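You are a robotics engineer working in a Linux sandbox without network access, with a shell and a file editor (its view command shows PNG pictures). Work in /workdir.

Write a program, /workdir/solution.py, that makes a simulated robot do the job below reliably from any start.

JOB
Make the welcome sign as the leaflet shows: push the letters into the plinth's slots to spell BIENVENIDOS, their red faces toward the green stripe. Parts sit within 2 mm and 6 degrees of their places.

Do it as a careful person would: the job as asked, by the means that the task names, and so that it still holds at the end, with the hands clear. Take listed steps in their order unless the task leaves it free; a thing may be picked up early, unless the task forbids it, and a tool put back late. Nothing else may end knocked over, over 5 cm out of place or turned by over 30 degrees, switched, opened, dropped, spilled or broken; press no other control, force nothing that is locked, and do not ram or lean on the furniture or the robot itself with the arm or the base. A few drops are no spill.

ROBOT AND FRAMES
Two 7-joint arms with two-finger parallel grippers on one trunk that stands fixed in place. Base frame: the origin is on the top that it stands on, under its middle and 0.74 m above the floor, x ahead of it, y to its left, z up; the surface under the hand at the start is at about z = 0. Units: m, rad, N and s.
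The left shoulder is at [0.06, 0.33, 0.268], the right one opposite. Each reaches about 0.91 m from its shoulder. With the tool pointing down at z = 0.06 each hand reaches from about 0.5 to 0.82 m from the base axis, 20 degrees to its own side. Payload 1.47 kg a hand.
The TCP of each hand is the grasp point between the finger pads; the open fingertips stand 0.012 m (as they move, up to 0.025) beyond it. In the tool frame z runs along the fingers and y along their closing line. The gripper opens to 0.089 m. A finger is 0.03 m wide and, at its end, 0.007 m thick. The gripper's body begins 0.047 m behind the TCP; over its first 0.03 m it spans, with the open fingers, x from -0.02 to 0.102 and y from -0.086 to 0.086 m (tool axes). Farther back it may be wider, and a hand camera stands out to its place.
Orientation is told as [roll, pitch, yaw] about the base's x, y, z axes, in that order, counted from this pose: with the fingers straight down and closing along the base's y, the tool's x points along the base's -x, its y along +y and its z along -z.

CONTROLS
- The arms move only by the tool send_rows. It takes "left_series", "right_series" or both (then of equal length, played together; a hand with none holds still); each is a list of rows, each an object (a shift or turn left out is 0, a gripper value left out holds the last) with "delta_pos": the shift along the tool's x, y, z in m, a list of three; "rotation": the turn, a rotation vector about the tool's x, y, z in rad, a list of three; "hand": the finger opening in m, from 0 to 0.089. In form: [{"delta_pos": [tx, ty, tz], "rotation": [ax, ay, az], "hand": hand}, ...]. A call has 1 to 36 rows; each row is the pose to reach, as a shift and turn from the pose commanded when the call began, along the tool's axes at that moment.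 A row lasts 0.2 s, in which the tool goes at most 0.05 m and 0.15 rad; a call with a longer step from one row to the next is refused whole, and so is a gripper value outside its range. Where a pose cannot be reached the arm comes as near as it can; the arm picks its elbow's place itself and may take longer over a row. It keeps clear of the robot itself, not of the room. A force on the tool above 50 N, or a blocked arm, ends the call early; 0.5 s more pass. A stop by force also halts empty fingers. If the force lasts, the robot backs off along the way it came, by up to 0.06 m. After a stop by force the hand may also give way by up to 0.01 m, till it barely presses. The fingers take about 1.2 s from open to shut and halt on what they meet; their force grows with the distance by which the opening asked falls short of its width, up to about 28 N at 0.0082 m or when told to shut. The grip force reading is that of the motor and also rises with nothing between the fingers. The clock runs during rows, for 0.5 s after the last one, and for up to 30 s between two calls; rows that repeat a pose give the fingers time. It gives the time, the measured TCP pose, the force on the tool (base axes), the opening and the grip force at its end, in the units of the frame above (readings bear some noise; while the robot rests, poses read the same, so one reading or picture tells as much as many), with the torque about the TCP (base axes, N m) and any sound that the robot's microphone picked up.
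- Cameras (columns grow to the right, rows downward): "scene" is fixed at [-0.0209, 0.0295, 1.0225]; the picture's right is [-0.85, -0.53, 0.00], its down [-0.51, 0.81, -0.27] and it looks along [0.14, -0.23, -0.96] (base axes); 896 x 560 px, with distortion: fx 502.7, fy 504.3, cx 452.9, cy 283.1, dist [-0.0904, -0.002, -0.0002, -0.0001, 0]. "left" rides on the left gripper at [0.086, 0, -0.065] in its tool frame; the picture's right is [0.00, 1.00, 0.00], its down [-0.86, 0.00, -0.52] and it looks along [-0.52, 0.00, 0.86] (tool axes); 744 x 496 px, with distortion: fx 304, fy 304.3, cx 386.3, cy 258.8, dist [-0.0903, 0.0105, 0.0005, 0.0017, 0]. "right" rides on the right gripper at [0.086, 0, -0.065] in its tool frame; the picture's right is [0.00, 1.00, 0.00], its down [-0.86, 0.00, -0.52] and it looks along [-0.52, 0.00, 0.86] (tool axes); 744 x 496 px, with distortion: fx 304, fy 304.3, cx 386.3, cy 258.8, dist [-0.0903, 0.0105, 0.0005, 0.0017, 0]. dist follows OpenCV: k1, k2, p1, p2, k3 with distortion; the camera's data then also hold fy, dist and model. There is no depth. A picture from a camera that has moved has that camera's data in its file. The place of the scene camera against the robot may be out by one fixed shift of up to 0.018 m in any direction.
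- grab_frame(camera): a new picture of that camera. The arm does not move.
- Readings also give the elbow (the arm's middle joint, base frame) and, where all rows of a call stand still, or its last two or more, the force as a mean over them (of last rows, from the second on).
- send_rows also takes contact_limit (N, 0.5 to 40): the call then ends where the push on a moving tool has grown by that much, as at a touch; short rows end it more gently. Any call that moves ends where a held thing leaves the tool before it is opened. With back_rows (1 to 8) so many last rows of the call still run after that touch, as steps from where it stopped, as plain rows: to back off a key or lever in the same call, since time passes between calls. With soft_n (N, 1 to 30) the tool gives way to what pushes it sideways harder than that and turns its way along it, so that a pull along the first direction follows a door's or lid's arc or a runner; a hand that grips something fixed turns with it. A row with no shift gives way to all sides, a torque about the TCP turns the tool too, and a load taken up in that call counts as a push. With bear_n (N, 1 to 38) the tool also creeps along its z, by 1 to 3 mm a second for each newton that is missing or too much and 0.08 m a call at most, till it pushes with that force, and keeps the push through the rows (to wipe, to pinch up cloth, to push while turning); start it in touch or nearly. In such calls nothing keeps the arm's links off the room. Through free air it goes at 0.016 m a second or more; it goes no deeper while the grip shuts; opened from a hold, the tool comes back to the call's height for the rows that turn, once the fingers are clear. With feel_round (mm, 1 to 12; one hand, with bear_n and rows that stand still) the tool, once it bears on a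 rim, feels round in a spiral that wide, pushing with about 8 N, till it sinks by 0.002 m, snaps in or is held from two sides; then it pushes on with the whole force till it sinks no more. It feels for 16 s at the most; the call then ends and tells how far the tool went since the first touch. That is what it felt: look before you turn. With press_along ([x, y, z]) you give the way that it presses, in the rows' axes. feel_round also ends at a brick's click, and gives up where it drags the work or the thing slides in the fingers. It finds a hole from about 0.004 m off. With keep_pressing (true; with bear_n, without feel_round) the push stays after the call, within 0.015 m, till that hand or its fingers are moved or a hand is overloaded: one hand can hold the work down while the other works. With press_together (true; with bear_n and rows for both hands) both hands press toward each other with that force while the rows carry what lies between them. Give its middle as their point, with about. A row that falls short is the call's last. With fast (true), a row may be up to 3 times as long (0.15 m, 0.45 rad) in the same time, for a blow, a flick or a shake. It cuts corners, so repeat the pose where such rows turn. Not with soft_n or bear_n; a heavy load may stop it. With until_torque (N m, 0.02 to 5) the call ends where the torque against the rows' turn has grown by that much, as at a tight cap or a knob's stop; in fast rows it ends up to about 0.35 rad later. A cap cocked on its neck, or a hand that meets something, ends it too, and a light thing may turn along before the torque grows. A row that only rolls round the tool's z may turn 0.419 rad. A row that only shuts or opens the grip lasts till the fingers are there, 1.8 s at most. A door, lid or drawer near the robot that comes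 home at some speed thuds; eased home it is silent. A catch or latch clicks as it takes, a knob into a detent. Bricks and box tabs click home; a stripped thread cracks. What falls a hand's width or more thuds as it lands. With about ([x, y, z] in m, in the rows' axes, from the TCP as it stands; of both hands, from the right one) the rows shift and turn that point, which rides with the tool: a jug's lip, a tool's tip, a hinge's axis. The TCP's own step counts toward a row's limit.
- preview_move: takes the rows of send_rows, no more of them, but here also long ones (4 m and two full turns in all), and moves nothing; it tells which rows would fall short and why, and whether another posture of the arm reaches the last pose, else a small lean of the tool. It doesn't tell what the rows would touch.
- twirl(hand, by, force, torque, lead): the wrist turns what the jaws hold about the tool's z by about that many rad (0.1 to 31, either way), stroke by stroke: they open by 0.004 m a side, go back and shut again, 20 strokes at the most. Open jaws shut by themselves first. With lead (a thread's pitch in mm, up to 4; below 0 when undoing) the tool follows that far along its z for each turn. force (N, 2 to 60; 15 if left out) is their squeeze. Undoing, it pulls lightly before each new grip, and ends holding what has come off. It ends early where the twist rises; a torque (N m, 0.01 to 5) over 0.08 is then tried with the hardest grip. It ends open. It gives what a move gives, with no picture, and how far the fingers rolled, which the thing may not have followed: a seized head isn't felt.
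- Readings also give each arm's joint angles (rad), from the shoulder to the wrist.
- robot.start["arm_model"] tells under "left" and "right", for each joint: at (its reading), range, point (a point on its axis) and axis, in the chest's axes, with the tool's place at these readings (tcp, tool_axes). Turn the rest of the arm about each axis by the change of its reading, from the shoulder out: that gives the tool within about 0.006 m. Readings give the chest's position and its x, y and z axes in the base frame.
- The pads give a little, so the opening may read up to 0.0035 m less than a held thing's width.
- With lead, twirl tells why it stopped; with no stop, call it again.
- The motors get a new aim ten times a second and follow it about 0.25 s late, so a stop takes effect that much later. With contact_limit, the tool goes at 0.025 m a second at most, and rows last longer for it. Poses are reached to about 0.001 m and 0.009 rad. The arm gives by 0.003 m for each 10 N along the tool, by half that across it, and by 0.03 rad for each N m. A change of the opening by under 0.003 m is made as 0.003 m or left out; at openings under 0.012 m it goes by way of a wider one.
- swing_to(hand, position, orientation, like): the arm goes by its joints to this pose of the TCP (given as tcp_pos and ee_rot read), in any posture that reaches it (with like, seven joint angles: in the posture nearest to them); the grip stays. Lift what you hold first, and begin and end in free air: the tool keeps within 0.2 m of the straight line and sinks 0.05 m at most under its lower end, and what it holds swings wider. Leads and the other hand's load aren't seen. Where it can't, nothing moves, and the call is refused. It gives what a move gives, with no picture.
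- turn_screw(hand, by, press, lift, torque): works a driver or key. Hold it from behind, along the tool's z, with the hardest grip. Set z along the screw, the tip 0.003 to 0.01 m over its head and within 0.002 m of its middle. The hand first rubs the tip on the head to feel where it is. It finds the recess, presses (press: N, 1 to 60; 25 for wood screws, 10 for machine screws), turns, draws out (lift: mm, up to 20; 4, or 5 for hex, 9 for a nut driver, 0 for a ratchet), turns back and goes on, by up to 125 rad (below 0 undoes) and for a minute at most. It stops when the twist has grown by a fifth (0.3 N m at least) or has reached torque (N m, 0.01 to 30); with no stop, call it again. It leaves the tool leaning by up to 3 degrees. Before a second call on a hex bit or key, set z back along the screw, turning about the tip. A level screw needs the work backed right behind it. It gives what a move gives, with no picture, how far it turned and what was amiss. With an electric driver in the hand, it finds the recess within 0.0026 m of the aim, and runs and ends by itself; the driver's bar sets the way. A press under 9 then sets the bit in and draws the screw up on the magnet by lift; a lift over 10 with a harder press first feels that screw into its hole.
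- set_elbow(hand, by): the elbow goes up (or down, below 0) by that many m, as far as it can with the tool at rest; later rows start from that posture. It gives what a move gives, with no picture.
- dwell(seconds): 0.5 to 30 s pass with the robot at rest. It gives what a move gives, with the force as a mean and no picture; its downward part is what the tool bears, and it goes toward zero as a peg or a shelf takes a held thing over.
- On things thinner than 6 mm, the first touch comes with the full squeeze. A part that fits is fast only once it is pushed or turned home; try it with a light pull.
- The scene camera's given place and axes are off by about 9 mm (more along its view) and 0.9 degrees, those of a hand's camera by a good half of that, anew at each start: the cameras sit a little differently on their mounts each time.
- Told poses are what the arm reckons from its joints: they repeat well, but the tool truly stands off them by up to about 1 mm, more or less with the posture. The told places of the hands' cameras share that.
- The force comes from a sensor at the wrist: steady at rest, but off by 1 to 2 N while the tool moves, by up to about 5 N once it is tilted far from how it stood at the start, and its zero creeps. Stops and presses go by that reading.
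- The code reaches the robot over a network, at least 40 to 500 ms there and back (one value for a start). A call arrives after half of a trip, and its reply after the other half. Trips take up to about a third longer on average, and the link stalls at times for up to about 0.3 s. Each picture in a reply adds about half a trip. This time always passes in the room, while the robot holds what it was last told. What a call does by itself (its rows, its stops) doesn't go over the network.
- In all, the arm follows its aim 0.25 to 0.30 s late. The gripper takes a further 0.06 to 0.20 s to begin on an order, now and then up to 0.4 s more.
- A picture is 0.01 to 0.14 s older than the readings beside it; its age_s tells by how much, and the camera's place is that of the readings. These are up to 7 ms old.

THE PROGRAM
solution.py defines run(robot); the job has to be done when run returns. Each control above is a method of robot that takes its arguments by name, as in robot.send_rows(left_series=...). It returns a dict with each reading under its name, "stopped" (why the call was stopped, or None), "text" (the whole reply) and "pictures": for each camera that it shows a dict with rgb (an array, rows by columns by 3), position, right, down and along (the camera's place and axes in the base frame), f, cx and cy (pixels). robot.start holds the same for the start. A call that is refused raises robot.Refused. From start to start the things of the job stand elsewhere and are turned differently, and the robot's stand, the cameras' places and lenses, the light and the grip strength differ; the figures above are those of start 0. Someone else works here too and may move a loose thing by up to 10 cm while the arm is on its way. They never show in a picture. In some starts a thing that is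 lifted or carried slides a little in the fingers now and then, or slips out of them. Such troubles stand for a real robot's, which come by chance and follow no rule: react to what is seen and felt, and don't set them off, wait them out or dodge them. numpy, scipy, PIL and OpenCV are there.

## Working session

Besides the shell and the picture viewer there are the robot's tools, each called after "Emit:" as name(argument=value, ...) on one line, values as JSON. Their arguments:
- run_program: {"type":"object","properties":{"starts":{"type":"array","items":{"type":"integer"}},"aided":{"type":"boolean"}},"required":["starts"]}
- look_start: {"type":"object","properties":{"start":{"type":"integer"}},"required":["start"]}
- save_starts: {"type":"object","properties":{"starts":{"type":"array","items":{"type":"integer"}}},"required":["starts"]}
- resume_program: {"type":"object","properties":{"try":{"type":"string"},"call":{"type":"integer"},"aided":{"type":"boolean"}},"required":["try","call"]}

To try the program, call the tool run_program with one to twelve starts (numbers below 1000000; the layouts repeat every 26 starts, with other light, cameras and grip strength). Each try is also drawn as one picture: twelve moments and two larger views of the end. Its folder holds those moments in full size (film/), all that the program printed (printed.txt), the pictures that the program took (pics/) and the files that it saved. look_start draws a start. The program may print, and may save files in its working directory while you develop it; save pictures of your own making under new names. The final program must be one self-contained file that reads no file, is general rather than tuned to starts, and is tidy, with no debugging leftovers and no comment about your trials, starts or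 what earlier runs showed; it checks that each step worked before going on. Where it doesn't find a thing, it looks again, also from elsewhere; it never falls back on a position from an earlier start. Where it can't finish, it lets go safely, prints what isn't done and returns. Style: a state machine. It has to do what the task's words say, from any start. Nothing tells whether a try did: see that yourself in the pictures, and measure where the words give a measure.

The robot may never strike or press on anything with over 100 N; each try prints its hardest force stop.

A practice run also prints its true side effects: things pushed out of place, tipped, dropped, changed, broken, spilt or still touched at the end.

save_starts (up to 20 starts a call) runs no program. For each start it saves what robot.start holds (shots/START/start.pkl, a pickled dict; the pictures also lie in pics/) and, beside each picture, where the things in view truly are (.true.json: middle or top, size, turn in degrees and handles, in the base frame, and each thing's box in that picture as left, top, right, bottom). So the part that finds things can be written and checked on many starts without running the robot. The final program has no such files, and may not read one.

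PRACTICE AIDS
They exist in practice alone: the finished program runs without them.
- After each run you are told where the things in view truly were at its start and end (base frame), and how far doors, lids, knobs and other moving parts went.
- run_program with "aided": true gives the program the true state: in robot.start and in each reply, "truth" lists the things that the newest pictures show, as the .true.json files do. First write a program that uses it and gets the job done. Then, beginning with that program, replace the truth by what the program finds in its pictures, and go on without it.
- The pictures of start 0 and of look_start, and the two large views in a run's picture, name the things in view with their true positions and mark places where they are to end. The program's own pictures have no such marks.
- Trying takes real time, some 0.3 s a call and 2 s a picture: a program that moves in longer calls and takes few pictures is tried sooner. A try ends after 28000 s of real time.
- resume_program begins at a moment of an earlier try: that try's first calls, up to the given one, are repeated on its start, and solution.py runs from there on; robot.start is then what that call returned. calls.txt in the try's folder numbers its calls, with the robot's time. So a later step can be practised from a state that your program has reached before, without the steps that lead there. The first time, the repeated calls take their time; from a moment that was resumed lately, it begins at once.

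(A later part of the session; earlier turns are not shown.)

```bash
cd /workdir; ls; ls dev dev/src runs; wc -l dev/src/*.py dev/*.py; cat dev/build.sh; cat dev/src/a_head.py dev/src/b_kin.py
```

```text
__pycache__
dev
pics
runs
shots
solution.py
start0
dev:
base.py
build.sh
devlog.py
exp1.py
kin.py
m1.png
m2.png
m3.png
model.py
mont.py
ovl.py
src

dev/src:
a_head.py
b_kin.py
c_plan.py
d_vision.py
e_plinth.py
g_arm.py

runs:
002_start1
004_start0
005_start9
006_start20
007_start20
008_start30
008_start44
008_start9
   76 dev/src/a_head.py
  142 dev/src/b_kin.py
  114 dev/src/c_plan.py
  191 dev/src/d_vision.py
   95 dev/src/e_plinth.py
  124 dev/src/g_arm.py
   35 dev/base.py
   23 dev/devlog.py
   25 dev/exp1.py
   39 dev/kin.py
   77 dev/model.py
   12 dev/mont.py
   41 dev/ovl.py
  994 total
#!/bin/bash
# usage: build.sh [extra files...]  -> solution.py
cd /workdir; cat dev/src/*.py "$@" > solution.py; python3 -m py_compile solution.py
"""Builds the BIENVENIDOS sign: takes the letters from their racks and pushes them into the plinth.

Units are m, rad and N.  A pose is a 4 x 4 matrix in the robot's base frame.
"""
from collections import namedtuple

import cv2
import numpy as np
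from scipy.optimize import least_squares
from scipy.sparse.csgraph import dijkstra
from scipy.spatial.transform import Rotation

HANDS = ("left", "right")
UP = np.array([0.0, 0.0, 1.0])


# ---------------------------------------------------------------------------------------------
# Poses
# ---------------------------------------------------------------------------------------------

TOOL_DOWN = np.diag([-1.0, 1.0, -1.0])


def pose(shift=(0, 0, 0), turn=(0, 0, 0)):
    """The pose with this shift and this rotation vector."""
    result = np.eye(4)
    result[:3, :3] = cv2.Rodrigues(np.array(turn, float))[0]
    result[:3, 3] = shift
    return result


def tool_pose(position, angles):
    """The pose of a tool that is told as a position and roll, pitch and yaw."""
    result = pose(position)
    result[:3, :3] = Rotation.from_euler("xyz", angles).as_matrix() @ TOOL_DOWN
    return result


def shifted(frame, shift):
    return pose(shift) @ frame


def raised(frame, height):
    return shifted(frame, height * UP)


def inverse(frame):
    return np.linalg.inv(frame)


def apply(frame, points):
    return np.asarray(points, float) @ frame[:3, :3].T + frame[:3, 3]


def turn_of(frame):
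    return Rotation.from_matrix(frame[:3, :3]).as_rotvec()


def apart(first, second):
    """The distance and the angle between two poses."""
    step = inverse(first) @ second
    return np.linalg.norm(step[:3, 3]), np.linalg.norm(turn_of(step))


def unit(vectors):
    return vectors / (np.linalg.norm(vectors, axis=-1, keepdims=True) + 1e-12)


def dot(first, second):
    return np.einsum("...i,...i->...", first, second)


def wrap(angle):
    return (angle + np.pi) % (2 * np.pi) - np.pi


# ---------------------------------------------------------------------------------------------
# The arms' kinematics and shape.  The left arm is the mirror image of the right one.
# ---------------------------------------------------------------------------------------------

SHOULDER = np.array([0.06, -0.33, 0.268])
MIRROR = np.diag([1.0, -1.0, 1.0, 1.0])
UPPER_ARM = (0.0525, 0.293)
FOREARM = (0.0775, 0.3425)
WRIST = (0.076, 0.097)
FLANGE_TO_TCP = 0.15
JOINT_LOW = np.array([-3.054, -2.024, -3.054, 0.45, -3.054, -1.658, -3.054])
JOINT_HIGH = np.array([3.054, 2.059, 3.054, 3.159, 3.054, 3.106, 3.054])
LINKS = [pose(shift, (quarters * np.pi / 2, 0, 0)) for shift, quarters in (
    ((0, 0, SHOULDER[2]), 0), ((0, 0, 0), -1), ((0, -UPPER_ARM[1], 0), 1), ((UPPER_ARM[0], 0, 0), 1),
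    ((FOREARM[0], -FOREARM[1], 0), 1), ((0, 0, 0), 1), ((*WRIST, 0), -1))]
TOOL = 8

# Capsules: the link's number, two points in the link's frame, the radius.
CAPSULES = np.array([
    (0, 0, 0, 0, 0, 0, 0.16, 0.046),
    (1, 0, 0, -0.11, 0, 0, 0, 0.046),
    (1, 0, -0.012, 0, 0, 0.04, 0, 0.048),
    (2, 0, 0, 0.07, 0, -0.125, 0.07, 0.048),
    (2, 0, -0.125, 0.07, 0, -0.125, 0, 0.048),
    (2, 0, -0.125, 0, 0, -0.19, 0, 0.044),
    (3, 0, 0, -0.1, 0.0525, 0, 0, 0.044),
    (3, 0.0525, 0.015, 0, 0.0525, -0.04, 0, 0.044),
    (4, 0, 0, 0.06, 0.0775, -0.085, 0.06, 0.04),
    (4, 0.0775, -0.085, 0.06, 0.0775, -0.085, 0, 0.042),
    (4, 0.0775, -0.085, 0, 0.0775, -0.16, 0, 0.04),
    (5, 0, 0, -0.17, 0, 0.055, -0.09, 0.033),
    (5, 0, 0.055, -0.09, 0, 0.055, 0, 0.033),
    (6, 0, 0, 0, 0.076, -0.01, 0, 0.04),
    (6, 0.076, -0.01, 0, 0.076, 0.07, 0, 0.04),
    (TOOL, 0, 0, -0.15, 0, 0, -0.08, 0.04),
    (TOOL, 0, -0.015, -0.08, 0, 0.015, -0.08, 0.038),
    (TOOL, 0.086, 0, -0.072, 0.04, 0, -0.125, 0.022),
    (TOOL, 0, 0, -0.03, 0, 0, 0.035, 0.035)])
CAPSULE_LINK = CAPSULES[:, 0].astype(int)
CAPSULE_RADIUS = CAPSULES[:, 7]
MOVING = slice(3, None)
OWN_PAIRS = np.array([(i, j) for i, a in enumerate(CAPSULE_LINK) for j, b in enumerate(CAPSULE_LINK)
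                      if a <= 3 and b >= 5 and b - a >= 3]).T
# The mast between the arms: foot, plate, pole and head.
MAST = np.array([
    (0, 0, 0, 0, 0, 0.06, 0.05),
    (0.05, 0, 0.1, -0.07, 0, 0.1, 0.03),
    (0, 0, 0.1, -0.12, 0, 0.7, 0.022),
    (-0.1, 0, 0.78, -0.11, 0, 0.78, 0.09)])


def link_frames(hand, joints):
    """The poses of base, links and tool, for each row of joint angles."""
    angles = np.array(joints, float).reshape(-1, 7)
    angles[:, 3] = np.pi - angles[:, 3]
    spins = np.tile(np.eye(4), (len(angles), 7, 1, 1))
    spins[..., 0, 0] = spins[..., 1, 1] = np.cos(angles)
    spins[..., 1, 0] = np.sin(angles)
    spins[..., 0, 1] = -spins[..., 1, 0]
    frames = np.empty((len(angles), TOOL + 1, 4, 4))
    frames[:, 0] = pose(SHOULDER * (1, 1, 0))
    for joint, link in enumerate(LINKS):
        frames[:, joint + 1] = frames[:, joint] @ link @ spins[:, joint]
    frames[:, TOOL] = frames[:, TOOL - 1] @ pose(FLANGE_TO_TCP * UP)
    if hand == "left":
        frames = MIRROR @ frames
        frames[:, TOOL] = frames[:, TOOL] @ MIRROR
    return frames


def tool_at(hand, joints):
    return link_frames(hand, joints)[0, TOOL]


def postures(hand, tool, count=90):
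    """Joint angles that put the tool at this pose, sampled over the last joint."""
    if hand == "left":
        tool = MIRROR @ tool @ MIRROR
    q7 = np.linspace(JOINT_LOW[6], JOINT_HIGH[6], count)
    x6 = np.outer(np.cos(q7), tool[:3, 0]) - np.outer(np.sin(q7), tool[:3, 1])
    z6 = np.cross(x6, tool[:3, 2])
    wrist = tool[:3, 3] - (FLANGE_TO_TCP + WRIST[1]) * tool[:3, 2] - WRIST[0] * x6 - SHOULDER
    reach, outward = np.linalg.norm(wrist, axis=1), unit(wrist)
    upper, fore = np.hypot(*UPPER_ARM), np.hypot(*FOREARM)
    with np.errstate(invalid="ignore", divide="ignore"):
        bend = np.arccos((upper ** 2 + fore ** 2 - reach ** 2) / (2 * upper * fore))
        bend = (bend - np.arctan2(*UPPER_ARM) - np.arctan2(*FOREARM))[:, None]
        sin, cos = np.sin(bend), np.cos(bend)
        ahead = (UPPER_ARM[0] + FOREARM[0] * cos + FOREARM[1] * sin) / reach[:, None]
        above = (UPPER_ARM[1] + FOREARM[0] * sin - FOREARM[1] * cos) / reach[:, None]
        slant = dot(z6, outward)[:, None]
        across = z6 - slant * outward
        swivel = np.arccos((cos * above - sin * ahead) * slant
                           / ((sin * above + cos * ahead) * np.sqrt(1 - slant ** 2)))
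    found = []
    for side in (1, -1):
        spoke = np.cos(swivel) * unit(across) + side * np.sin(swivel) * np.cross(outward, unit(across))
        x3, z3 = ahead * outward + above * spoke, above * outward - ahead * spoke
        y3 = np.cross(z3, x3)
        x4, z5 = cos * x3 + sin * z3, sin * x3 - cos * z3
        x5 = np.cross(z5, z6)
        q1, q2 = np.arctan2(z3[:, 1], z3[:, 0]), np.arccos(np.clip(z3[:, 2], -1, 1))
        q3 = np.arctan2(y3[:, 2], -x3[:, 2])
        rest = (np.pi - bend[:, 0], np.arctan2(-dot(x5, y3), dot(x5, x4)),
                np.arctan2(dot(x6, z5), dot(x6, x5)), q7)
        found.append(np.column_stack((q1, q2, q3, *rest)))
        found.append(np.column_stack((wrap(q1 + np.pi), -q2, wrap(q3 + np.pi), *rest)))
    found = np.concatenate(found)
    return found[((found > JOINT_LOW) & (found < JOINT_HIGH)).all(axis=1)]


def follow(hand, joints, tool, steps=6):
    """The joint angles that each given posture comes to when its tool goes straight to a pose."""
    joints = np.array(joints, float).reshape(-1, 7)
    senses = np.array([1, 1, 1, -1, 1, 1, 1])[:, None] * (-1 if hand == "left" else 1)
    for share in [1 / left for left in range(steps, 0, -1)] + [1, 1]:
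        frames = link_frames(hand, joints)
        axes, tips = frames[:, 1:TOOL, :3, 2] * senses, frames[:, TOOL, :3, 3]
        rates = np.concatenate((np.cross(axes, tips[:, None] - frames[:, 1:TOOL, :3, 3]), axes), axis=2)
        turns = Rotation.from_matrix(tool[:3, :3] @ frames[:, TOOL, :3, :3].transpose(0, 2, 1))
        error = np.concatenate((tool[:3, 3] - tips, turns.as_rotvec()), axis=1)
        weights = np.linalg.solve(rates.transpose(0, 2, 1) @ rates + 1e-5 * np.eye(6), error[..., None])
        joints = joints + share * (rates @ weights)[..., 0]
    return joints


def capsule_ends(frames):
    links = frames[:, CAPSULE_LINK]
    return [np.einsum("ncij,cj->nci", links[..., :3, :3], CAPSULES[:, i:i + 3]) + links[..., :3, 3]
            for i in (1, 4)]


def segment_distance(a, b, c, d):
    """The distance between the segments from a to b and from c to d."""
    u, v, w = b - a, d - c, a - c
    uu, uv, vv, uw, vw = dot(u, u), dot(u, v), dot(v, v), dot(u, w), dot(v, w)
    s = np.clip((uv * vw - vv * uw) / (uu * vv - uv * uv + 1e-12), 0, 1)
    t = np.clip((uv * s + vw) / vv, 0, 1)
    s = np.clip((uv * t - uw) / uu, 0, 1)
    return np.linalg.norm(w + s[..., None] * u - t[..., None] * v, axis=-1)
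```

```bash
cd /workdir; cat dev/src/c_plan.py dev/src/d_vision.py
```

```text
# ---------------------------------------------------------------------------------------------
# Planning
# ---------------------------------------------------------------------------------------------

ROBOT_MARGIN = 0.02             # what the arm's controller keeps between parts of the robot
AMPLE = 0.03                    # more clearance than this is no better
WORK_HEIGHT = 0.097             # letters on the plinth stand no higher
EASEL_HEIGHT = 0.28
EASEL_SLOPE = np.radians(55)
REACH_AHEAD = 0.55              # the arms stay within the bench's depth ...
REACH_ASIDE = 0.73              # ... and this far to either side


class Space:
    """What the arms have to keep clear of.

    The work lies below WORK_HEIGHT.  Ahead of it, from easel_foot on, room is left for the leaflet
    on its easel, and outside of the left shoulder for whatever else stands on the bench.
    """

    def __init__(self):
        self.easel_foot = 0.27

    def room_clearance(self, points):
        x, y, z = np.moveaxis(points, -1, 0)
        slope = z * np.cos(EASEL_SLOPE) - (x - self.easel_foot) * np.sin(EASEL_SLOPE)
        easel = np.maximum(slope, z - EASEL_HEIGHT)
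        neighbours = np.maximum(0.42 - y, z - 0.2)
        return np.minimum.reduce((z - WORK_HEIGHT, easel, neighbours, REACH_AHEAD - x, REACH_ASIDE - abs(y)))

    def clearance(self, hand, joints, other=None, working=False):
        """The least clearance of each posture.

        other is the other arm's posture, or None to count its column alone.  A working hand has its
        fingers down among the parts.
        """
        joints = np.reshape(joints, (-1, 7))
        a, b = capsule_ends(link_frames(hand, joints))
        i, j = OWN_PAIRS
        own = segment_distance(a[:, i], b[:, i], a[:, j], b[:, j]) - CAPSULE_RADIUS[i] - CAPSULE_RADIUS[j]
        c, d = capsule_ends(link_frames(other_hand(hand), np.zeros(7) if other is None else other))
        fixed = np.column_stack((c[0], d[0], CAPSULE_RADIUS))
        if other is None:
            fixed = np.vstack((fixed[:2], fixed[1] + (0, 0, 0.1, 0, 0, 0, 0.014)))
        fixed = np.vstack((fixed, MAST))
        a, b, radius = a[:, MOVING], b[:, MOVING], CAPSULE_RADIUS[MOVING]
        robot = segment_distance(a[:, :, None], b[:, :, None], fixed[:, :3], fixed[:, 3:6]) - fixed[:, 6]
        robot = np.minimum(own.min(axis=1), (robot.min(axis=2) - radius).min(axis=1)) - ROBOT_MARGIN
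        room = np.minimum(self.room_clearance(a), self.room_clearance(b)) - radius
        if working:
            room = room[:, :-1] + 0.01
        joint_ends = 0.12 * np.minimum(joints - JOINT_LOW, JOINT_HIGH - joints).min(axis=1)
        return np.minimum.reduce((robot, room.min(axis=1), joint_ends))

    def swing_clearance(self, hand, starts, ends, other, samples):
        """The least clearance on the straight ways in joint space from starts to ends."""
        starts, ends = np.broadcast_arrays(np.reshape(starts, (-1, 7)), np.reshape(ends, (-1, 7)))
        shares = np.linspace(0, 1, samples + 2)
        joints = starts[:, None] + shares[:, None] * (ends - starts)[:, None]
        tips = link_frames(hand, joints)[:, TOOL, :3, 3].reshape(len(starts), -1, 3)
        first, last = tips[:, :1], tips[:, -1:]
        stray = segment_distance(tips, tips + 1e-6, first, last + 1e-6).max(axis=1)
        sink = np.minimum(first, last)[:, 0, 2] - tips[..., 2].min(axis=1)
        result = np.minimum(0.18 - stray, 0.06 - sink * 1.5)
        usable = result > 0
        if usable.any():
            inner = self.clearance(hand, joints[usable, 1:-1], other).reshape(-1, samples)
            result[usable] = np.minimum(result[usable], inner.min(axis=1))
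        return result

    def route(self, hand, start, goal, other, rng):
        """The postures to swing through from start to goal, the goal included; or None."""
        wanted = min(0.02, *(self.clearance(hand, (start, goal), other) - 0.004))
        if self.swing_clearance(hand, start, goal, other, 30)[0] > wanted:
            return [goal]
        for count in (40, 100, 220):
            nodes = np.vstack((start, goal, self.via_postures(hand, start, goal, other, count, rng)))
            spans = abs(nodes[:, None] - nodes)
            costs = spans.max(axis=2) + 0.1 * spans.sum(axis=2) + 0.5
            i, j = np.triu_indices(len(nodes), 1)
            tried = (costs[i, j] < 3.8) | (i < 2)
            i, j = i[tried], j[tried]
            graph = np.zeros_like(costs)
            for part in np.array_split(np.arange(len(i)), len(i) // 500 + 1):
                clear = part[self.swing_clearance(hand, nodes[i[part]], nodes[j[part]], other, 3) > wanted]
                graph[i[clear], j[clear]] = costs[i[clear], j[clear]]
            while True:
                onward = dijkstra(graph, directed=False, indices=1, return_predecessors=True)[1]
                if onward[0] < 0:
                    break
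                way = [0]
                while way[-1] != 1:
                    way.append(onward[way[-1]])
                way = np.array(way)
                blocked = self.swing_clearance(hand, nodes[way[:-1]], nodes[way[1:]], other, 24) <= wanted
                if not blocked.any():
                    return list(nodes[way[1:]])
                graph[way[:-1][blocked], way[1:][blocked]] = graph[way[1:][blocked], way[:-1][blocked]] = 0
        return None

    def via_postures(self, hand, start, goal, other, count, rng):
        """Clear postures, drawn at random from about the way between two others."""
        shares = np.clip(rng.uniform(-0.2, 1.2, (count * 12, 1)) + rng.normal(0, 0.2, (count * 12, 7)), 0, 1)
        spread = rng.uniform(0.1, 0.2 + count / 200, (count * 12, 1))
        vias = start + shares * (goal - start) + rng.normal(0, spread, shares.shape)
        vias = np.clip(vias, JOINT_LOW + 0.3, JOINT_HIGH - 0.3)
        vias = vias[link_frames(hand, vias)[:, TOOL, 2, 2] < 0]
        return vias[self.clearance(hand, vias, other) > AMPLE][:count]


def other_hand(hand):
    return HANDS[1 - HANDS.index(hand)]


# ---------------------------------------------------------------------------------------------
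# Pictures and edge fitting
# ---------------------------------------------------------------------------------------------

class Picture:
    """One camera picture, balanced to a white bench, with the camera's geometry.

    mount is the camera's true pose against its told one.
    """

    def __init__(self, data, mount=np.eye(4)):
        axes = np.column_stack((data["right"], data["down"], data["along"]))
        self.told = pose(data["position"], Rotation.from_matrix(axes).as_rotvec())
        self.mount = mount
        self.focal = np.array([data["f"], data.get("fy", data["f"])])
        self.centre = np.array([data["cx"], data["cy"]])
        self.distortion = np.array(data.get("dist", np.zeros(5)), float)
        rgb = np.asarray(data["rgb"], np.float32)
        self.size = np.array(rgb.shape[1::-1])
        some = rgb[::6, ::6].reshape(-1, 3)
        bright = some[(some[:, 2] >= np.percentile(some[:, 2], 80)) & (some.max(axis=1) < 253)]
        self.rgb = rgb / np.maximum(np.median(bright if len(bright) else some, axis=0), 1)

    @property
    def frame(self):
        return self.told @ self.mount

    def pixels(self, points):
        """Where points, given in the camera's frame, show in the picture; far outside if they do not."""
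        depth = np.maximum(points[..., 2], 1e-3)
        x, y = points[..., 0] / depth, points[..., 1] / depth
        square = np.minimum(x * x + y * y, 3.0)
        k1, k2, p1, p2, k3 = self.distortion
        scale = 1 + square * (k1 + square * (k2 + square * k3))
        inside = square < 3.0
        u = x * scale + inside * (2 * p1 * x * y + p2 * (square + 2 * x * x))
        v = y * scale + inside * (2 * p2 * x * y + p1 * (square + 2 * y * y))
        return np.clip(np.stack((u, v), axis=-1) * self.focal + self.centre, -2e4, 2e4)

    def project(self, points):
        return self.pixels(apply(inverse(self.frame), points))

    def shows(self, pixels, border=2):
        return ((pixels > border) & (pixels < self.size - 1 - border)).all(axis=-1)

    def rays(self, pixels):
        """The directions, in the base frame, in which these pixels look."""
        matrix = np.array([[self.focal[0], 0, self.centre[0]], [0, self.focal[1], self.centre[1]], [0, 0, 1]])
        flat = cv2.undistortPoints(np.array(pixels, float).reshape(-1, 1, 2), matrix, self.distortion)[:, 0]
        return unit(np.column_stack((flat, np.ones(len(flat)))) @ self.frame[:3, :3].T)

    def on_level(self, pixels, height):
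        """The points at this height that the pixels show."""
        rays, eye = self.rays(pixels), self.frame[:3, 3]
        return eye + rays * ((height - eye[2]) / np.minimum(rays[:, 2], -1e-3))[:, None]

    def colours(self, pixels):
        """The colours at these pixels; black outside of the picture."""
        flat = pixels.reshape(-1, 2).astype(np.float32)
        padded = np.vstack((flat, np.zeros((-len(flat) % 256, 2), np.float32))).reshape(-1, 256, 2)
        found = cv2.remap(self.rgb, padded, None, cv2.INTER_LINEAR).reshape(-1, 3)
        return found[:len(flat)].reshape(*pixels.shape[:-1], 3)

    def colours_at(self, points):
        return self.colours(self.project(points))


def is_tan(rgb):
    r, g, b = np.moveaxis(rgb, -1, 0)
    return (r > 0.22) & (g > 0.66 * r) & (g < 0.98 * r) & (b < 0.68 * r)


def is_green(rgb):
    r, g, b = np.moveaxis(rgb, -1, 0)
    return (g > 1.2 * r + 0.02) & (g > 1.1 * b)


def redness(rgb):
    """About 0 for grey, tan and dark brown, about 1 for the letters' red."""
    r, g, b = np.moveaxis(rgb, -1, 0)
    return (r - 1.3 * g) / (0.55 * r + 0.03)


def is_red(rgb):
    return (redness(rgb) > 0.5) & (rgb[..., 0] > 0.12)


# Points on a thing's edges, in its own frame: where they are, the way along the edge, the way across
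# it from the marked side to the other, and the weights of red, green and blue that fall across it.
Edges = namedtuple("Edges", "points along across weights")
RED_CHANNEL = (1, 0, 0)
WARMTH = (1, 0, -1)


def line_edges(corners, weights, spacing, trim=0.001):
    """Edges along a counter-clockwise outline in the plane z = 0, marked on its inside."""
    corners = np.array(corners, float)
    points, along = [], []
    for start, end in zip(corners, np.roll(corners, -1, axis=0)):
        length = np.linalg.norm(end - start) - 2 * trim
        count = int(np.ceil(length / spacing))
        for share in (np.arange(count) + 0.5) / max(count, 1):
            points.append((*(start + unit(end - start) * (trim + share * length)), 0))
            along.append((*unit(end - start), 0))
    return Edges(np.array(points), np.array(along), np.cross(along, UP), np.tile(weights, (len(points), 1)))


def join_edges(parts):
    return Edges(*(np.concatenate(columns) for columns in zip(*parts)))


def rectangle(x, y, length, width):
    return [(x + a * length / 2, y + b * width / 2) for a, b in ((-1, -1), (1, -1), (1, 1), (-1, 1))]


Matches = namedtuple("Matches", "points pixels normals")


def match_edges(picture, seen_from, edges, reach, marked):
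    """Finds a thing's edges within reach pixels of where they are expected.

    seen_from is the thing's pose in the camera's frame; marked tells the colour on the marked side.
    """
    pixels, ahead, outside = (picture.pixels(apply(seen_from, edges.points + 1e-4 * way))
                              for way in (0, edges.along, edges.across))
    tangents = unit(ahead - pixels)
    normals = tangents[:, ::-1] * (1, -1)
    normals *= np.sign(dot(normals, outside - pixels))[:, None]
    keep = picture.shows(pixels, reach + 4)
    if not keep.any():
        return Matches(np.zeros((0, 3)), np.zeros((0, 2)), np.zeros((0, 2)))
    pixels, tangents, normals = pixels[keep], tangents[keep], normals[keep]
    offsets = np.arange(-reach - 3, reach + 3.01, 0.5)
    lines = pixels[:, None] + offsets[:, None] * normals[:, None]
    profiles = sum(picture.colours(lines + side * tangents[:, None]) for side in (-0.8, 0, 0.8)) / 3
    values = dot(profiles, edges.weights[keep][:, None])
    falls = cv2.GaussianBlur(values[:, :-2] - values[:, 2:], (7, 1), 1.2)
    rows = np.arange(len(falls))
    favoured = falls * (1 - 0.4 * (offsets[1:-1] / (reach + 1)) ** 2)
    peak = favoured[:, 5:-5].argmax(axis=1) + 5
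    peak = peak + (falls[rows, peak + 1] > falls[rows, peak]) - (falls[rows, peak - 1] > falls[rows, peak])
    before, top, after = (falls[rows, peak + step] for step in (-1, 0, 1))
    shift = offsets[peak + 1] + 0.25 * (before - after) / np.minimum(before - 2 * top + after, -1e-9)
    good = (top >= before) & (top >= after) & (top > 0.02) & marked(profiles[rows, peak - 3])
    return Matches(edges.points[keep][good], (pixels + shift[:, None] * normals)[good], normals[good])


def misses(picture, seen_from, matches):
    return dot(picture.pixels(apply(seen_from, matches.points)) - matches.pixels, matches.normals)


Sighting = namedtuple("Sighting", "picture edges marked")


def fit(sightings, poses_for, spreads, reaches):
    """The unknowns that best lay the edges of each sighting onto its picture.

    poses_for(unknowns) gives the pose of each sighted thing in its camera's frame.  The unknowns are
    expected within their spreads of zero.  Also returns the edge points that agree, for each sighting.
    """
    spreads = np.array(spreads, float)
    scaled = np.zeros(len(spreads))
    for reach in reaches:
        matched = [match_edges(s.picture, seen_from, s.edges, reach, s.marked)
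                   for s, seen_from in zip(sightings, poses_for(scaled * spreads))]

        def errors(values):
            return np.concatenate([misses(s.picture, seen_from, matches) for s, seen_from, matches
                                   in zip(sightings, poses_for(values * spreads), matched)])

        now = errors(scaled)
        slopes = np.column_stack([(errors(scaled + step) - now) / 1e-3 for step in 1e-3 * np.eye(len(scaled))])
        for width in np.geomspace(reach, max(reach / 5, 0.5), 6):
            weights = 1 / (1 + (now / width) ** 2) ** 2
            normal = slopes.T @ (weights[:, None] * slopes) + np.eye(len(scaled))
            scaled = scaled - np.linalg.solve(normal, slopes.T @ (weights * now) + scaled)
            now = errors(scaled)
    agreeing = [matches.points[abs(misses(s.picture, seen_from, matches)) < 0.8]
                for s, seen_from, matches in zip(sightings, poses_for(scaled * spreads), matched)]
    return scaled * spreads, agreeing


def nudge(values):
    return pose(values[:3], values[3:6])


def slid(frame, values):
    """The frame, shifted along its x and y and turned about its z."""
    return frame @ pose((values[0], values[1], 0), (0, 0, values[2]))
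```

```bash
cd /workdir; cat dev/src/e_plinth.py dev/src/g_arm.py dev/devlog.py dev/exp1.py dev/mont.py
```

```text
# ---------------------------------------------------------------------------------------------
# The plinth.  Its frame lies in the middle of its top, x in reading direction, y away from the stripe.
# ---------------------------------------------------------------------------------------------

WORD = "BIENVENIDOS"
PLINTH_LENGTH, PLINTH_WIDTH, PLINTH_HEIGHT = 0.4446, 0.09, 0.038
SLOT_X = np.array([-186.7, -153.3, -121.4, -81.6, -38.6, 1.9, 41.5, 76.3, 109.5, 148.9, 187.8]) / 1000
SLOT_LENGTH, SLOT_WIDTH = 0.0142, 0.0092
STRIPE_Y, STRIPE_LENGTH, STRIPE_WIDTH = -0.034, 0.4046, 0.006
ARM_ERROR = (0.0005,) * 3 + (0.0012,) * 3
MOUNT_ERROR = (0.006,) * 3 + (0.012,) * 3


def plinth_edges(filled=0):
    """The edges on the plinth's top, without the first slots if these are filled."""
    outline = line_edges(rectangle(0, 0, PLINTH_LENGTH, PLINTH_WIDTH), WARMTH, 0.005, 0.008)
    stripe = rectangle(0, STRIPE_Y, STRIPE_LENGTH, STRIPE_WIDTH)
    slots = [rectangle(x, 0, SLOT_LENGTH, SLOT_WIDTH) for x in SLOT_X[filled:]]
    return join_edges([outline, line_edges(stripe[::-1], RED_CHANNEL, 0.005, 0.0015)]
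                      + [line_edges(slot[::-1], RED_CHANNEL, 0.0025, 0.0015) for slot in slots])


def plinth_likeness(pictures, plinths, filled):
    """How well the pictures bear out each of these poses of the plinth, and how much of it they show."""
    run = np.arange(-0.2, 0.201, 0.008)
    lengthwise = [(x, y) for x in np.linspace(-0.219, 0.219, 56) for y in (-0.022, 0.02, 0.04)]
    between = [(x + side * 0.011, 0) for x in SLOT_X[filled:] for side in (-1, 1)]
    beyond = [(x, y) for x in (-0.226, 0.226) for y in np.linspace(-0.04, 0.04, 9)]
    holes = [(x + side * 0.004, 0) for x in SLOT_X[filled:] for side in (-1, 1)]
    groups = ((lengthwise + between, is_tan, 1), ([(x, STRIPE_Y) for x in run], is_green, 3),
              (beyond, is_tan, -3), ([(x, -0.05) for x in run], is_tan, -1))
    total = np.zeros(len(plinths))
    for picture in pictures:
        def colours(flat):
            points = np.column_stack((np.reshape(flat, (-1, 2)), np.zeros((len(flat), 1)), np.ones(len(flat))))
            return picture.colours_at(np.einsum("nij,kj->nki", plinths[:, :3], points))

        for flat, test, weight in groups:
            total += weight * test(colours(flat)).sum(axis=1)
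        if holes:
            rims = colours(between)
            total += 3 * (is_tan(rims) & (colours(holes)[..., 0] < 0.75 * rims[..., 0])).sum(axis=1)
    return total


def guess_plinth(pictures, filled=0):
    """The plinth's pose to within a few mm, from its green stripe; None if the pictures do not show it."""
    step = 0.002
    grid = np.stack(np.meshgrid(np.arange(0, 0.6, step), np.arange(-0.75, 0.55, step), [PLINTH_HEIGHT],
                                indexing="ij"), axis=-1)[:, :, 0]
    guesses = []
    for picture in pictures:
        green = is_green(picture.colours_at(grid)).astype(np.uint8)
        count, labels = cv2.connectedComponents(cv2.dilate(green, np.ones((3, 3))))
        sizes = np.bincount(labels[green > 0], minlength=count)
        for label in np.argsort(-sizes)[:5]:
            points = grid[(labels == label) & (green > 0)]
            if len(points) < 40:
                continue
            middle = points.mean(axis=0)
            spread, axes = np.linalg.svd(points - middle, full_matrices=False)[1:]
            if spread[1] / np.sqrt(len(points)) > 0.004 or spread[0] < 4 * spread[1]:
                continue
            for sense in (1, -1):
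                line = pose(middle, np.arctan2(sense * axes[0, 1], sense * axes[0, 0]) * UP)
                guesses += [line @ pose((x, -STRIPE_Y, 0)) for x in np.arange(-0.2, 0.2, step)]
    if not guesses:
        return None
    scores = plinth_likeness(pictures, np.array(guesses), filled)
    return guesses[scores.argmax()] if scores.max() > 120 else None


def fit_plinth(picture, plinth, filled, reaches=(6, 3, 2), camera_error=ARM_ERROR):
    """The plinth's pose as this picture shows it, and the points of its edges that bear that out."""
    def poses_for(values):
        return [inverse(picture.frame @ nudge(values[3:])) @ slid(plinth, values)]

    sighting = Sighting(picture, plinth_edges(filled), is_tan)
    values, (agreeing,) = fit([sighting], poses_for, (0.02, 0.02, 0.05) + camera_error, reaches)
    return picture.frame @ poses_for(values)[0], agreeing


def calibrate(pictures, plinth, filled):
    """A hand camera's mount and the plinth's pose, from pictures of the plinth taken from several sides."""
    def poses_for(values):
        placed = raised(slid(plinth, values), values[3])
        return [inverse(picture.told @ nudge(values[4:]) @ nudge(values[10 + 6 * k:])) @ placed
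                for k, picture in enumerate(pictures)]

    sightings = [Sighting(picture, plinth_edges(filled), is_tan) for picture in pictures]
    spreads = (0.02, 0.02, 0.05, 0.001) + MOUNT_ERROR + ARM_ERROR * len(pictures)
    values, agreeing = fit(sightings, poses_for, spreads, (14, 10, 6, 3, 2))
    return nudge(values[4:]), raised(slid(plinth, values), values[3]), agreeing, values


# ---------------------------------------------------------------------------------------------
# Moving the arms
# ---------------------------------------------------------------------------------------------

ROW_SHIFT, ROW_TURN, MOST_ROWS = 0.03, 0.12, 36


class Blocked(Exception):
    """An arm did not get to where it was sent."""


class Cell:
    """The robot with its newest readings, its two arms and the space they share."""

    def __init__(self, robot):
        self.robot = robot
        self.readings = dict(robot.start)
        self.space = Space()
        self.rng = np.random.default_rng(0)
        self.arms = {hand: Arm(self, hand) for hand in HANDS}

    def call(self, control, **arguments):
        try:
            reply = getattr(self.robot, control)(**arguments)
        except self.robot.Refused as refusal:
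            raise Blocked(f"{control} was refused: {refusal}") from None
        self.readings.update(reply)
        return reply

    def scene(self):
        return Picture(self.call("grab_frame", camera="scene")["pictures"]["scene"])


class Arm:
    def __init__(self, cell, hand):
        self.cell = cell
        self.hand = hand
        self.mount = np.eye(4)
        self.aim = self.tool

    def reading(self, name):
        return np.array(self.cell.readings[f"{self.hand}_{name}"], float)

    @property
    def tool(self):
        return tool_pose(self.reading("tcp_pos"), self.reading("ee_rot"))

    @property
    def joints(self):
        return self.reading("joint angles")

    @property
    def gap(self):
        return float(self.reading("finger_gap"))

    @property
    def other(self):
        return self.cell.arms[other_hand(self.hand)]

    def look(self):
        return Picture(self.cell.call("grab_frame", camera=self.hand)["pictures"][self.hand], self.mount)

    def send(self, rows, **options):
        return self.cell.call("send_rows", **{f"{self.hand}_series": rows}, **options)

    def rows_to(self, target, step=ROW_SHIFT):
        move = inverse(self.aim) @ target
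        shift, turn = move[:3, 3], turn_of(move)
        count = int(np.clip(np.ceil(max(np.linalg.norm(shift) / step, np.linalg.norm(turn) / ROW_TURN)), 1, MOST_ROWS))
        return [{"delta_pos": (shift * k / count).tolist(), "rotation": (turn * k / count).tolist()}
                for k in range(1, count + 1)]

    def can_go(self, target):
        reply = self.cell.call("preview_move", **{f"{self.hand}_series": self.rows_to(target)})
        return "fall short" not in reply["text"]

    def go(self, target, step=ROW_SHIFT, **options):
        """Moves the tool straight to a pose.  Returns whether it got there."""
        reply = self.send(self.rows_to(target, step), **options)
        distance, angle = apart(self.tool, target)
        arrived = not reply["stopped"] and distance < 0.004 and angle < 0.04
        self.aim = target if arrived else self.tool
        return arrived

    def grip(self, opening):
        self.send([{"hand": opening}])

    def swing(self, joints):
        target = tool_at(self.hand, joints)
        angles = Rotation.from_matrix(target[:3, :3] @ TOOL_DOWN).as_euler("xyz")
        reply = self.cell.call("swing_to", hand=self.hand, position=target[:3, 3].tolist(),
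                               orientation=angles.tolist(), like=joints.tolist())
        arrived = not reply["stopped"] and apart(self.tool, target)[0] < 0.005
        self.aim = target if arrived else self.tool
        return arrived

    def route_to(self, joints):
        return self.cell.space.route(self.hand, self.joints, joints, self.other.joints, self.cell.rng)

    def travel(self, joints):
        """Swings to a posture by a clear way."""
        route = self.route_to(joints)
        if route is None:
            raise Blocked(f"the {self.hand} arm has no clear way")
        for via in route:
            if not self.swing(via):
                raise Blocked(f"the {self.hand} arm was stopped on its way")

    def ranked(self, candidates, clearances):
        """The postures that are clear, from the best: far from everything and near to the present one."""
        spans = abs(candidates - self.joints)
        merit = np.minimum(clearances, AMPLE) - 0.002 * spans.max(axis=1) - 0.0005 * spans.sum(axis=1)
        order = np.argsort(-merit)
        return candidates[order[clearances[order] > 0]]

    def travel_to(self, tool):
        candidates = postures(self.hand, tool)
        candidates = candidates[abs(candidates[:, 2]) < 1.7]
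        found = self.ranked(candidates, self.cell.space.clearance(self.hand, candidates, self.other.joints))
        if not len(found):
            raise Blocked(f"the {self.hand} arm has no clear posture there")
        self.travel(found[0])


import pickle as _pk, time as _tm, traceback as _tb
np.set_printoptions(precision=4, suppress=True, linewidth=220)
_LOG=[];TRUTH={}
_call=Cell.call
def _logged(self, control, **a):
    t=_tm.process_time()
    try: r=_call(self, control, **a)
    except Blocked as e:
        print('   !!',e);_LOG.append(dict(control=control,args=a,refused=str(e)));raise
    if 'truth' in r: TRUTH['now']=r['truth']
    e=dict(control=control,args=a,reply={k:v for k,v in r.items() if k!='pictures'},tools={h:self.arms[h].tool for h in HANDS},joints={h:self.arms[h].joints for h in HANDS},gaps={h:self.arms[h].gap for h in HANDS},mounts={h:self.arms[h].mount for h in HANDS},n=len(_LOG)+1)
    _LOG.append(e)
    if control=='grab_frame':
        print(f"   #{len(_LOG)} pic {a['camera']}")
    elif control=='preview_move':
        print(f"   #{len(_LOG)} preview {r['text'][:200]}")
    else:
        h=a.get('hand') or ('left' if 'left_series' in a else 'right')
        extra=[l for l in r['text'].split('\n') if not l.startswith(('left_','right_','clock','chest','head','pictures','truth')) and 'joints allow' not in l]
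        print(f"   #{len(_LOG)} {r['clock']} {control[:5]} {h[0]} {r[h+'_tcp_pos']} {r[h+'_ee_rot']} F{r[h+'_force']} gap {r[h+'_finger_gap']} {r[h+'_finger_force']} q{np.round(r[h+'_joint angles'],2).tolist()}", {k:v for k,v in a.items() if k in('contact_limit','bear_n','feel_round','soft_n')} or '', r['stopped'] or '', extra or '')
    return r
Cell.call=_logged
def _save(): _pk.dump(_LOG,open('log.pkl','wb'))
def run(robot):
    try: _run(robot)
    except Exception: print(_tb.format_exc())
    _save()
def down(x,y,z,yaw,pitch=0,roll=0): return tool_pose((x,y,z),np.radians([roll,pitch,yaw]))
def _run(robot):
    c=Cell(robot);L,R=c.arms['left'],c.arms['right']
    L.grip(0.03);R.grip(0.03)
    t=L.tool;L.go(raised(t,max(0,0.36-t[2,3])));L.go(down(0.3,0.05,0.33,0))
    L.travel_to(down(0.2,0.1,0.28,0));p1=L.look()
    R.travel_to(down(0.25,-0.5,0.28,0));p2=R.look()
    P=guess_plinth([p1,p2]);print('guess',P)
    t=TRUTH['now'][0];print(t)
    P=pose(np.array(t['centre'])*[1,1,2],(0,0,np.radians(t['yaw'])))
    x,y=P[:2,3]
    def views(A,V):
        for v in V:
            try: A.travel_to(down(*v));A.look()
            except Blocked as e: print('blocked',v,e)
    views(L,[(0.12,0.16,0.24,0),(0.16,0.16,0.21,0,-20),(0.175,0.15,0.2,90)])
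    views(R,[(0.10,-0.55,0.24,0),(0.16,-0.55,0.21,0,-20),(0.175,-0.52,0.2,90)])
    R.travel(np.array([1.7,0.0,-2.6,2.3,2.6,-1.0,0]))
    views(L,[(x,y+0.1,0.2,90),(x+0.03,y+0.1,0.22,0),(x,y+0.05,0.2,-90),(x,y+0.15,0.24,-90,-20),(x,y+0.2,0.24,90,-20),(x-0.02,y+0.1,0.22,180)])
    L.travel_to(down(0.3,0.3,0.3,0))
    views(R,[(x,y+0.1,0.2,90),(x+0.03,y+0.1,0.22,0),(x,y+0.05,0.2,-90),(x,y,0.24,-90,-20),(x,y+0.2,0.24,90,-20),(x-0.02,y+0.1,0.22,180)])
import cv2,numpy as np,sys,pickle
def mont(files,out,cols,sc=1.0):
    ims=[cv2.imread(f) for f in files]
    ims=[cv2.resize(i,None,fx=sc,fy=sc,interpolation=cv2.INTER_AREA) for i in ims]
    h=max(i.shape[0] for i in ims);w=max(i.shape[1] for i in ims)
    rows=(len(ims)+cols-1)//cols
    M=np.zeros((rows*h,cols*w,3),np.uint8)
    for k,i in enumerate(ims):
        M[k//cols*h:k//cols*h+i.shape[0],k%cols*w:k%cols*w+i.shape[1]]=i
    cv2.imwrite(out,M)
if __name__=='__main__':
    mont(sys.argv[4:],sys.argv[1],int(sys.argv[2]),float(sys.argv[3]))
```

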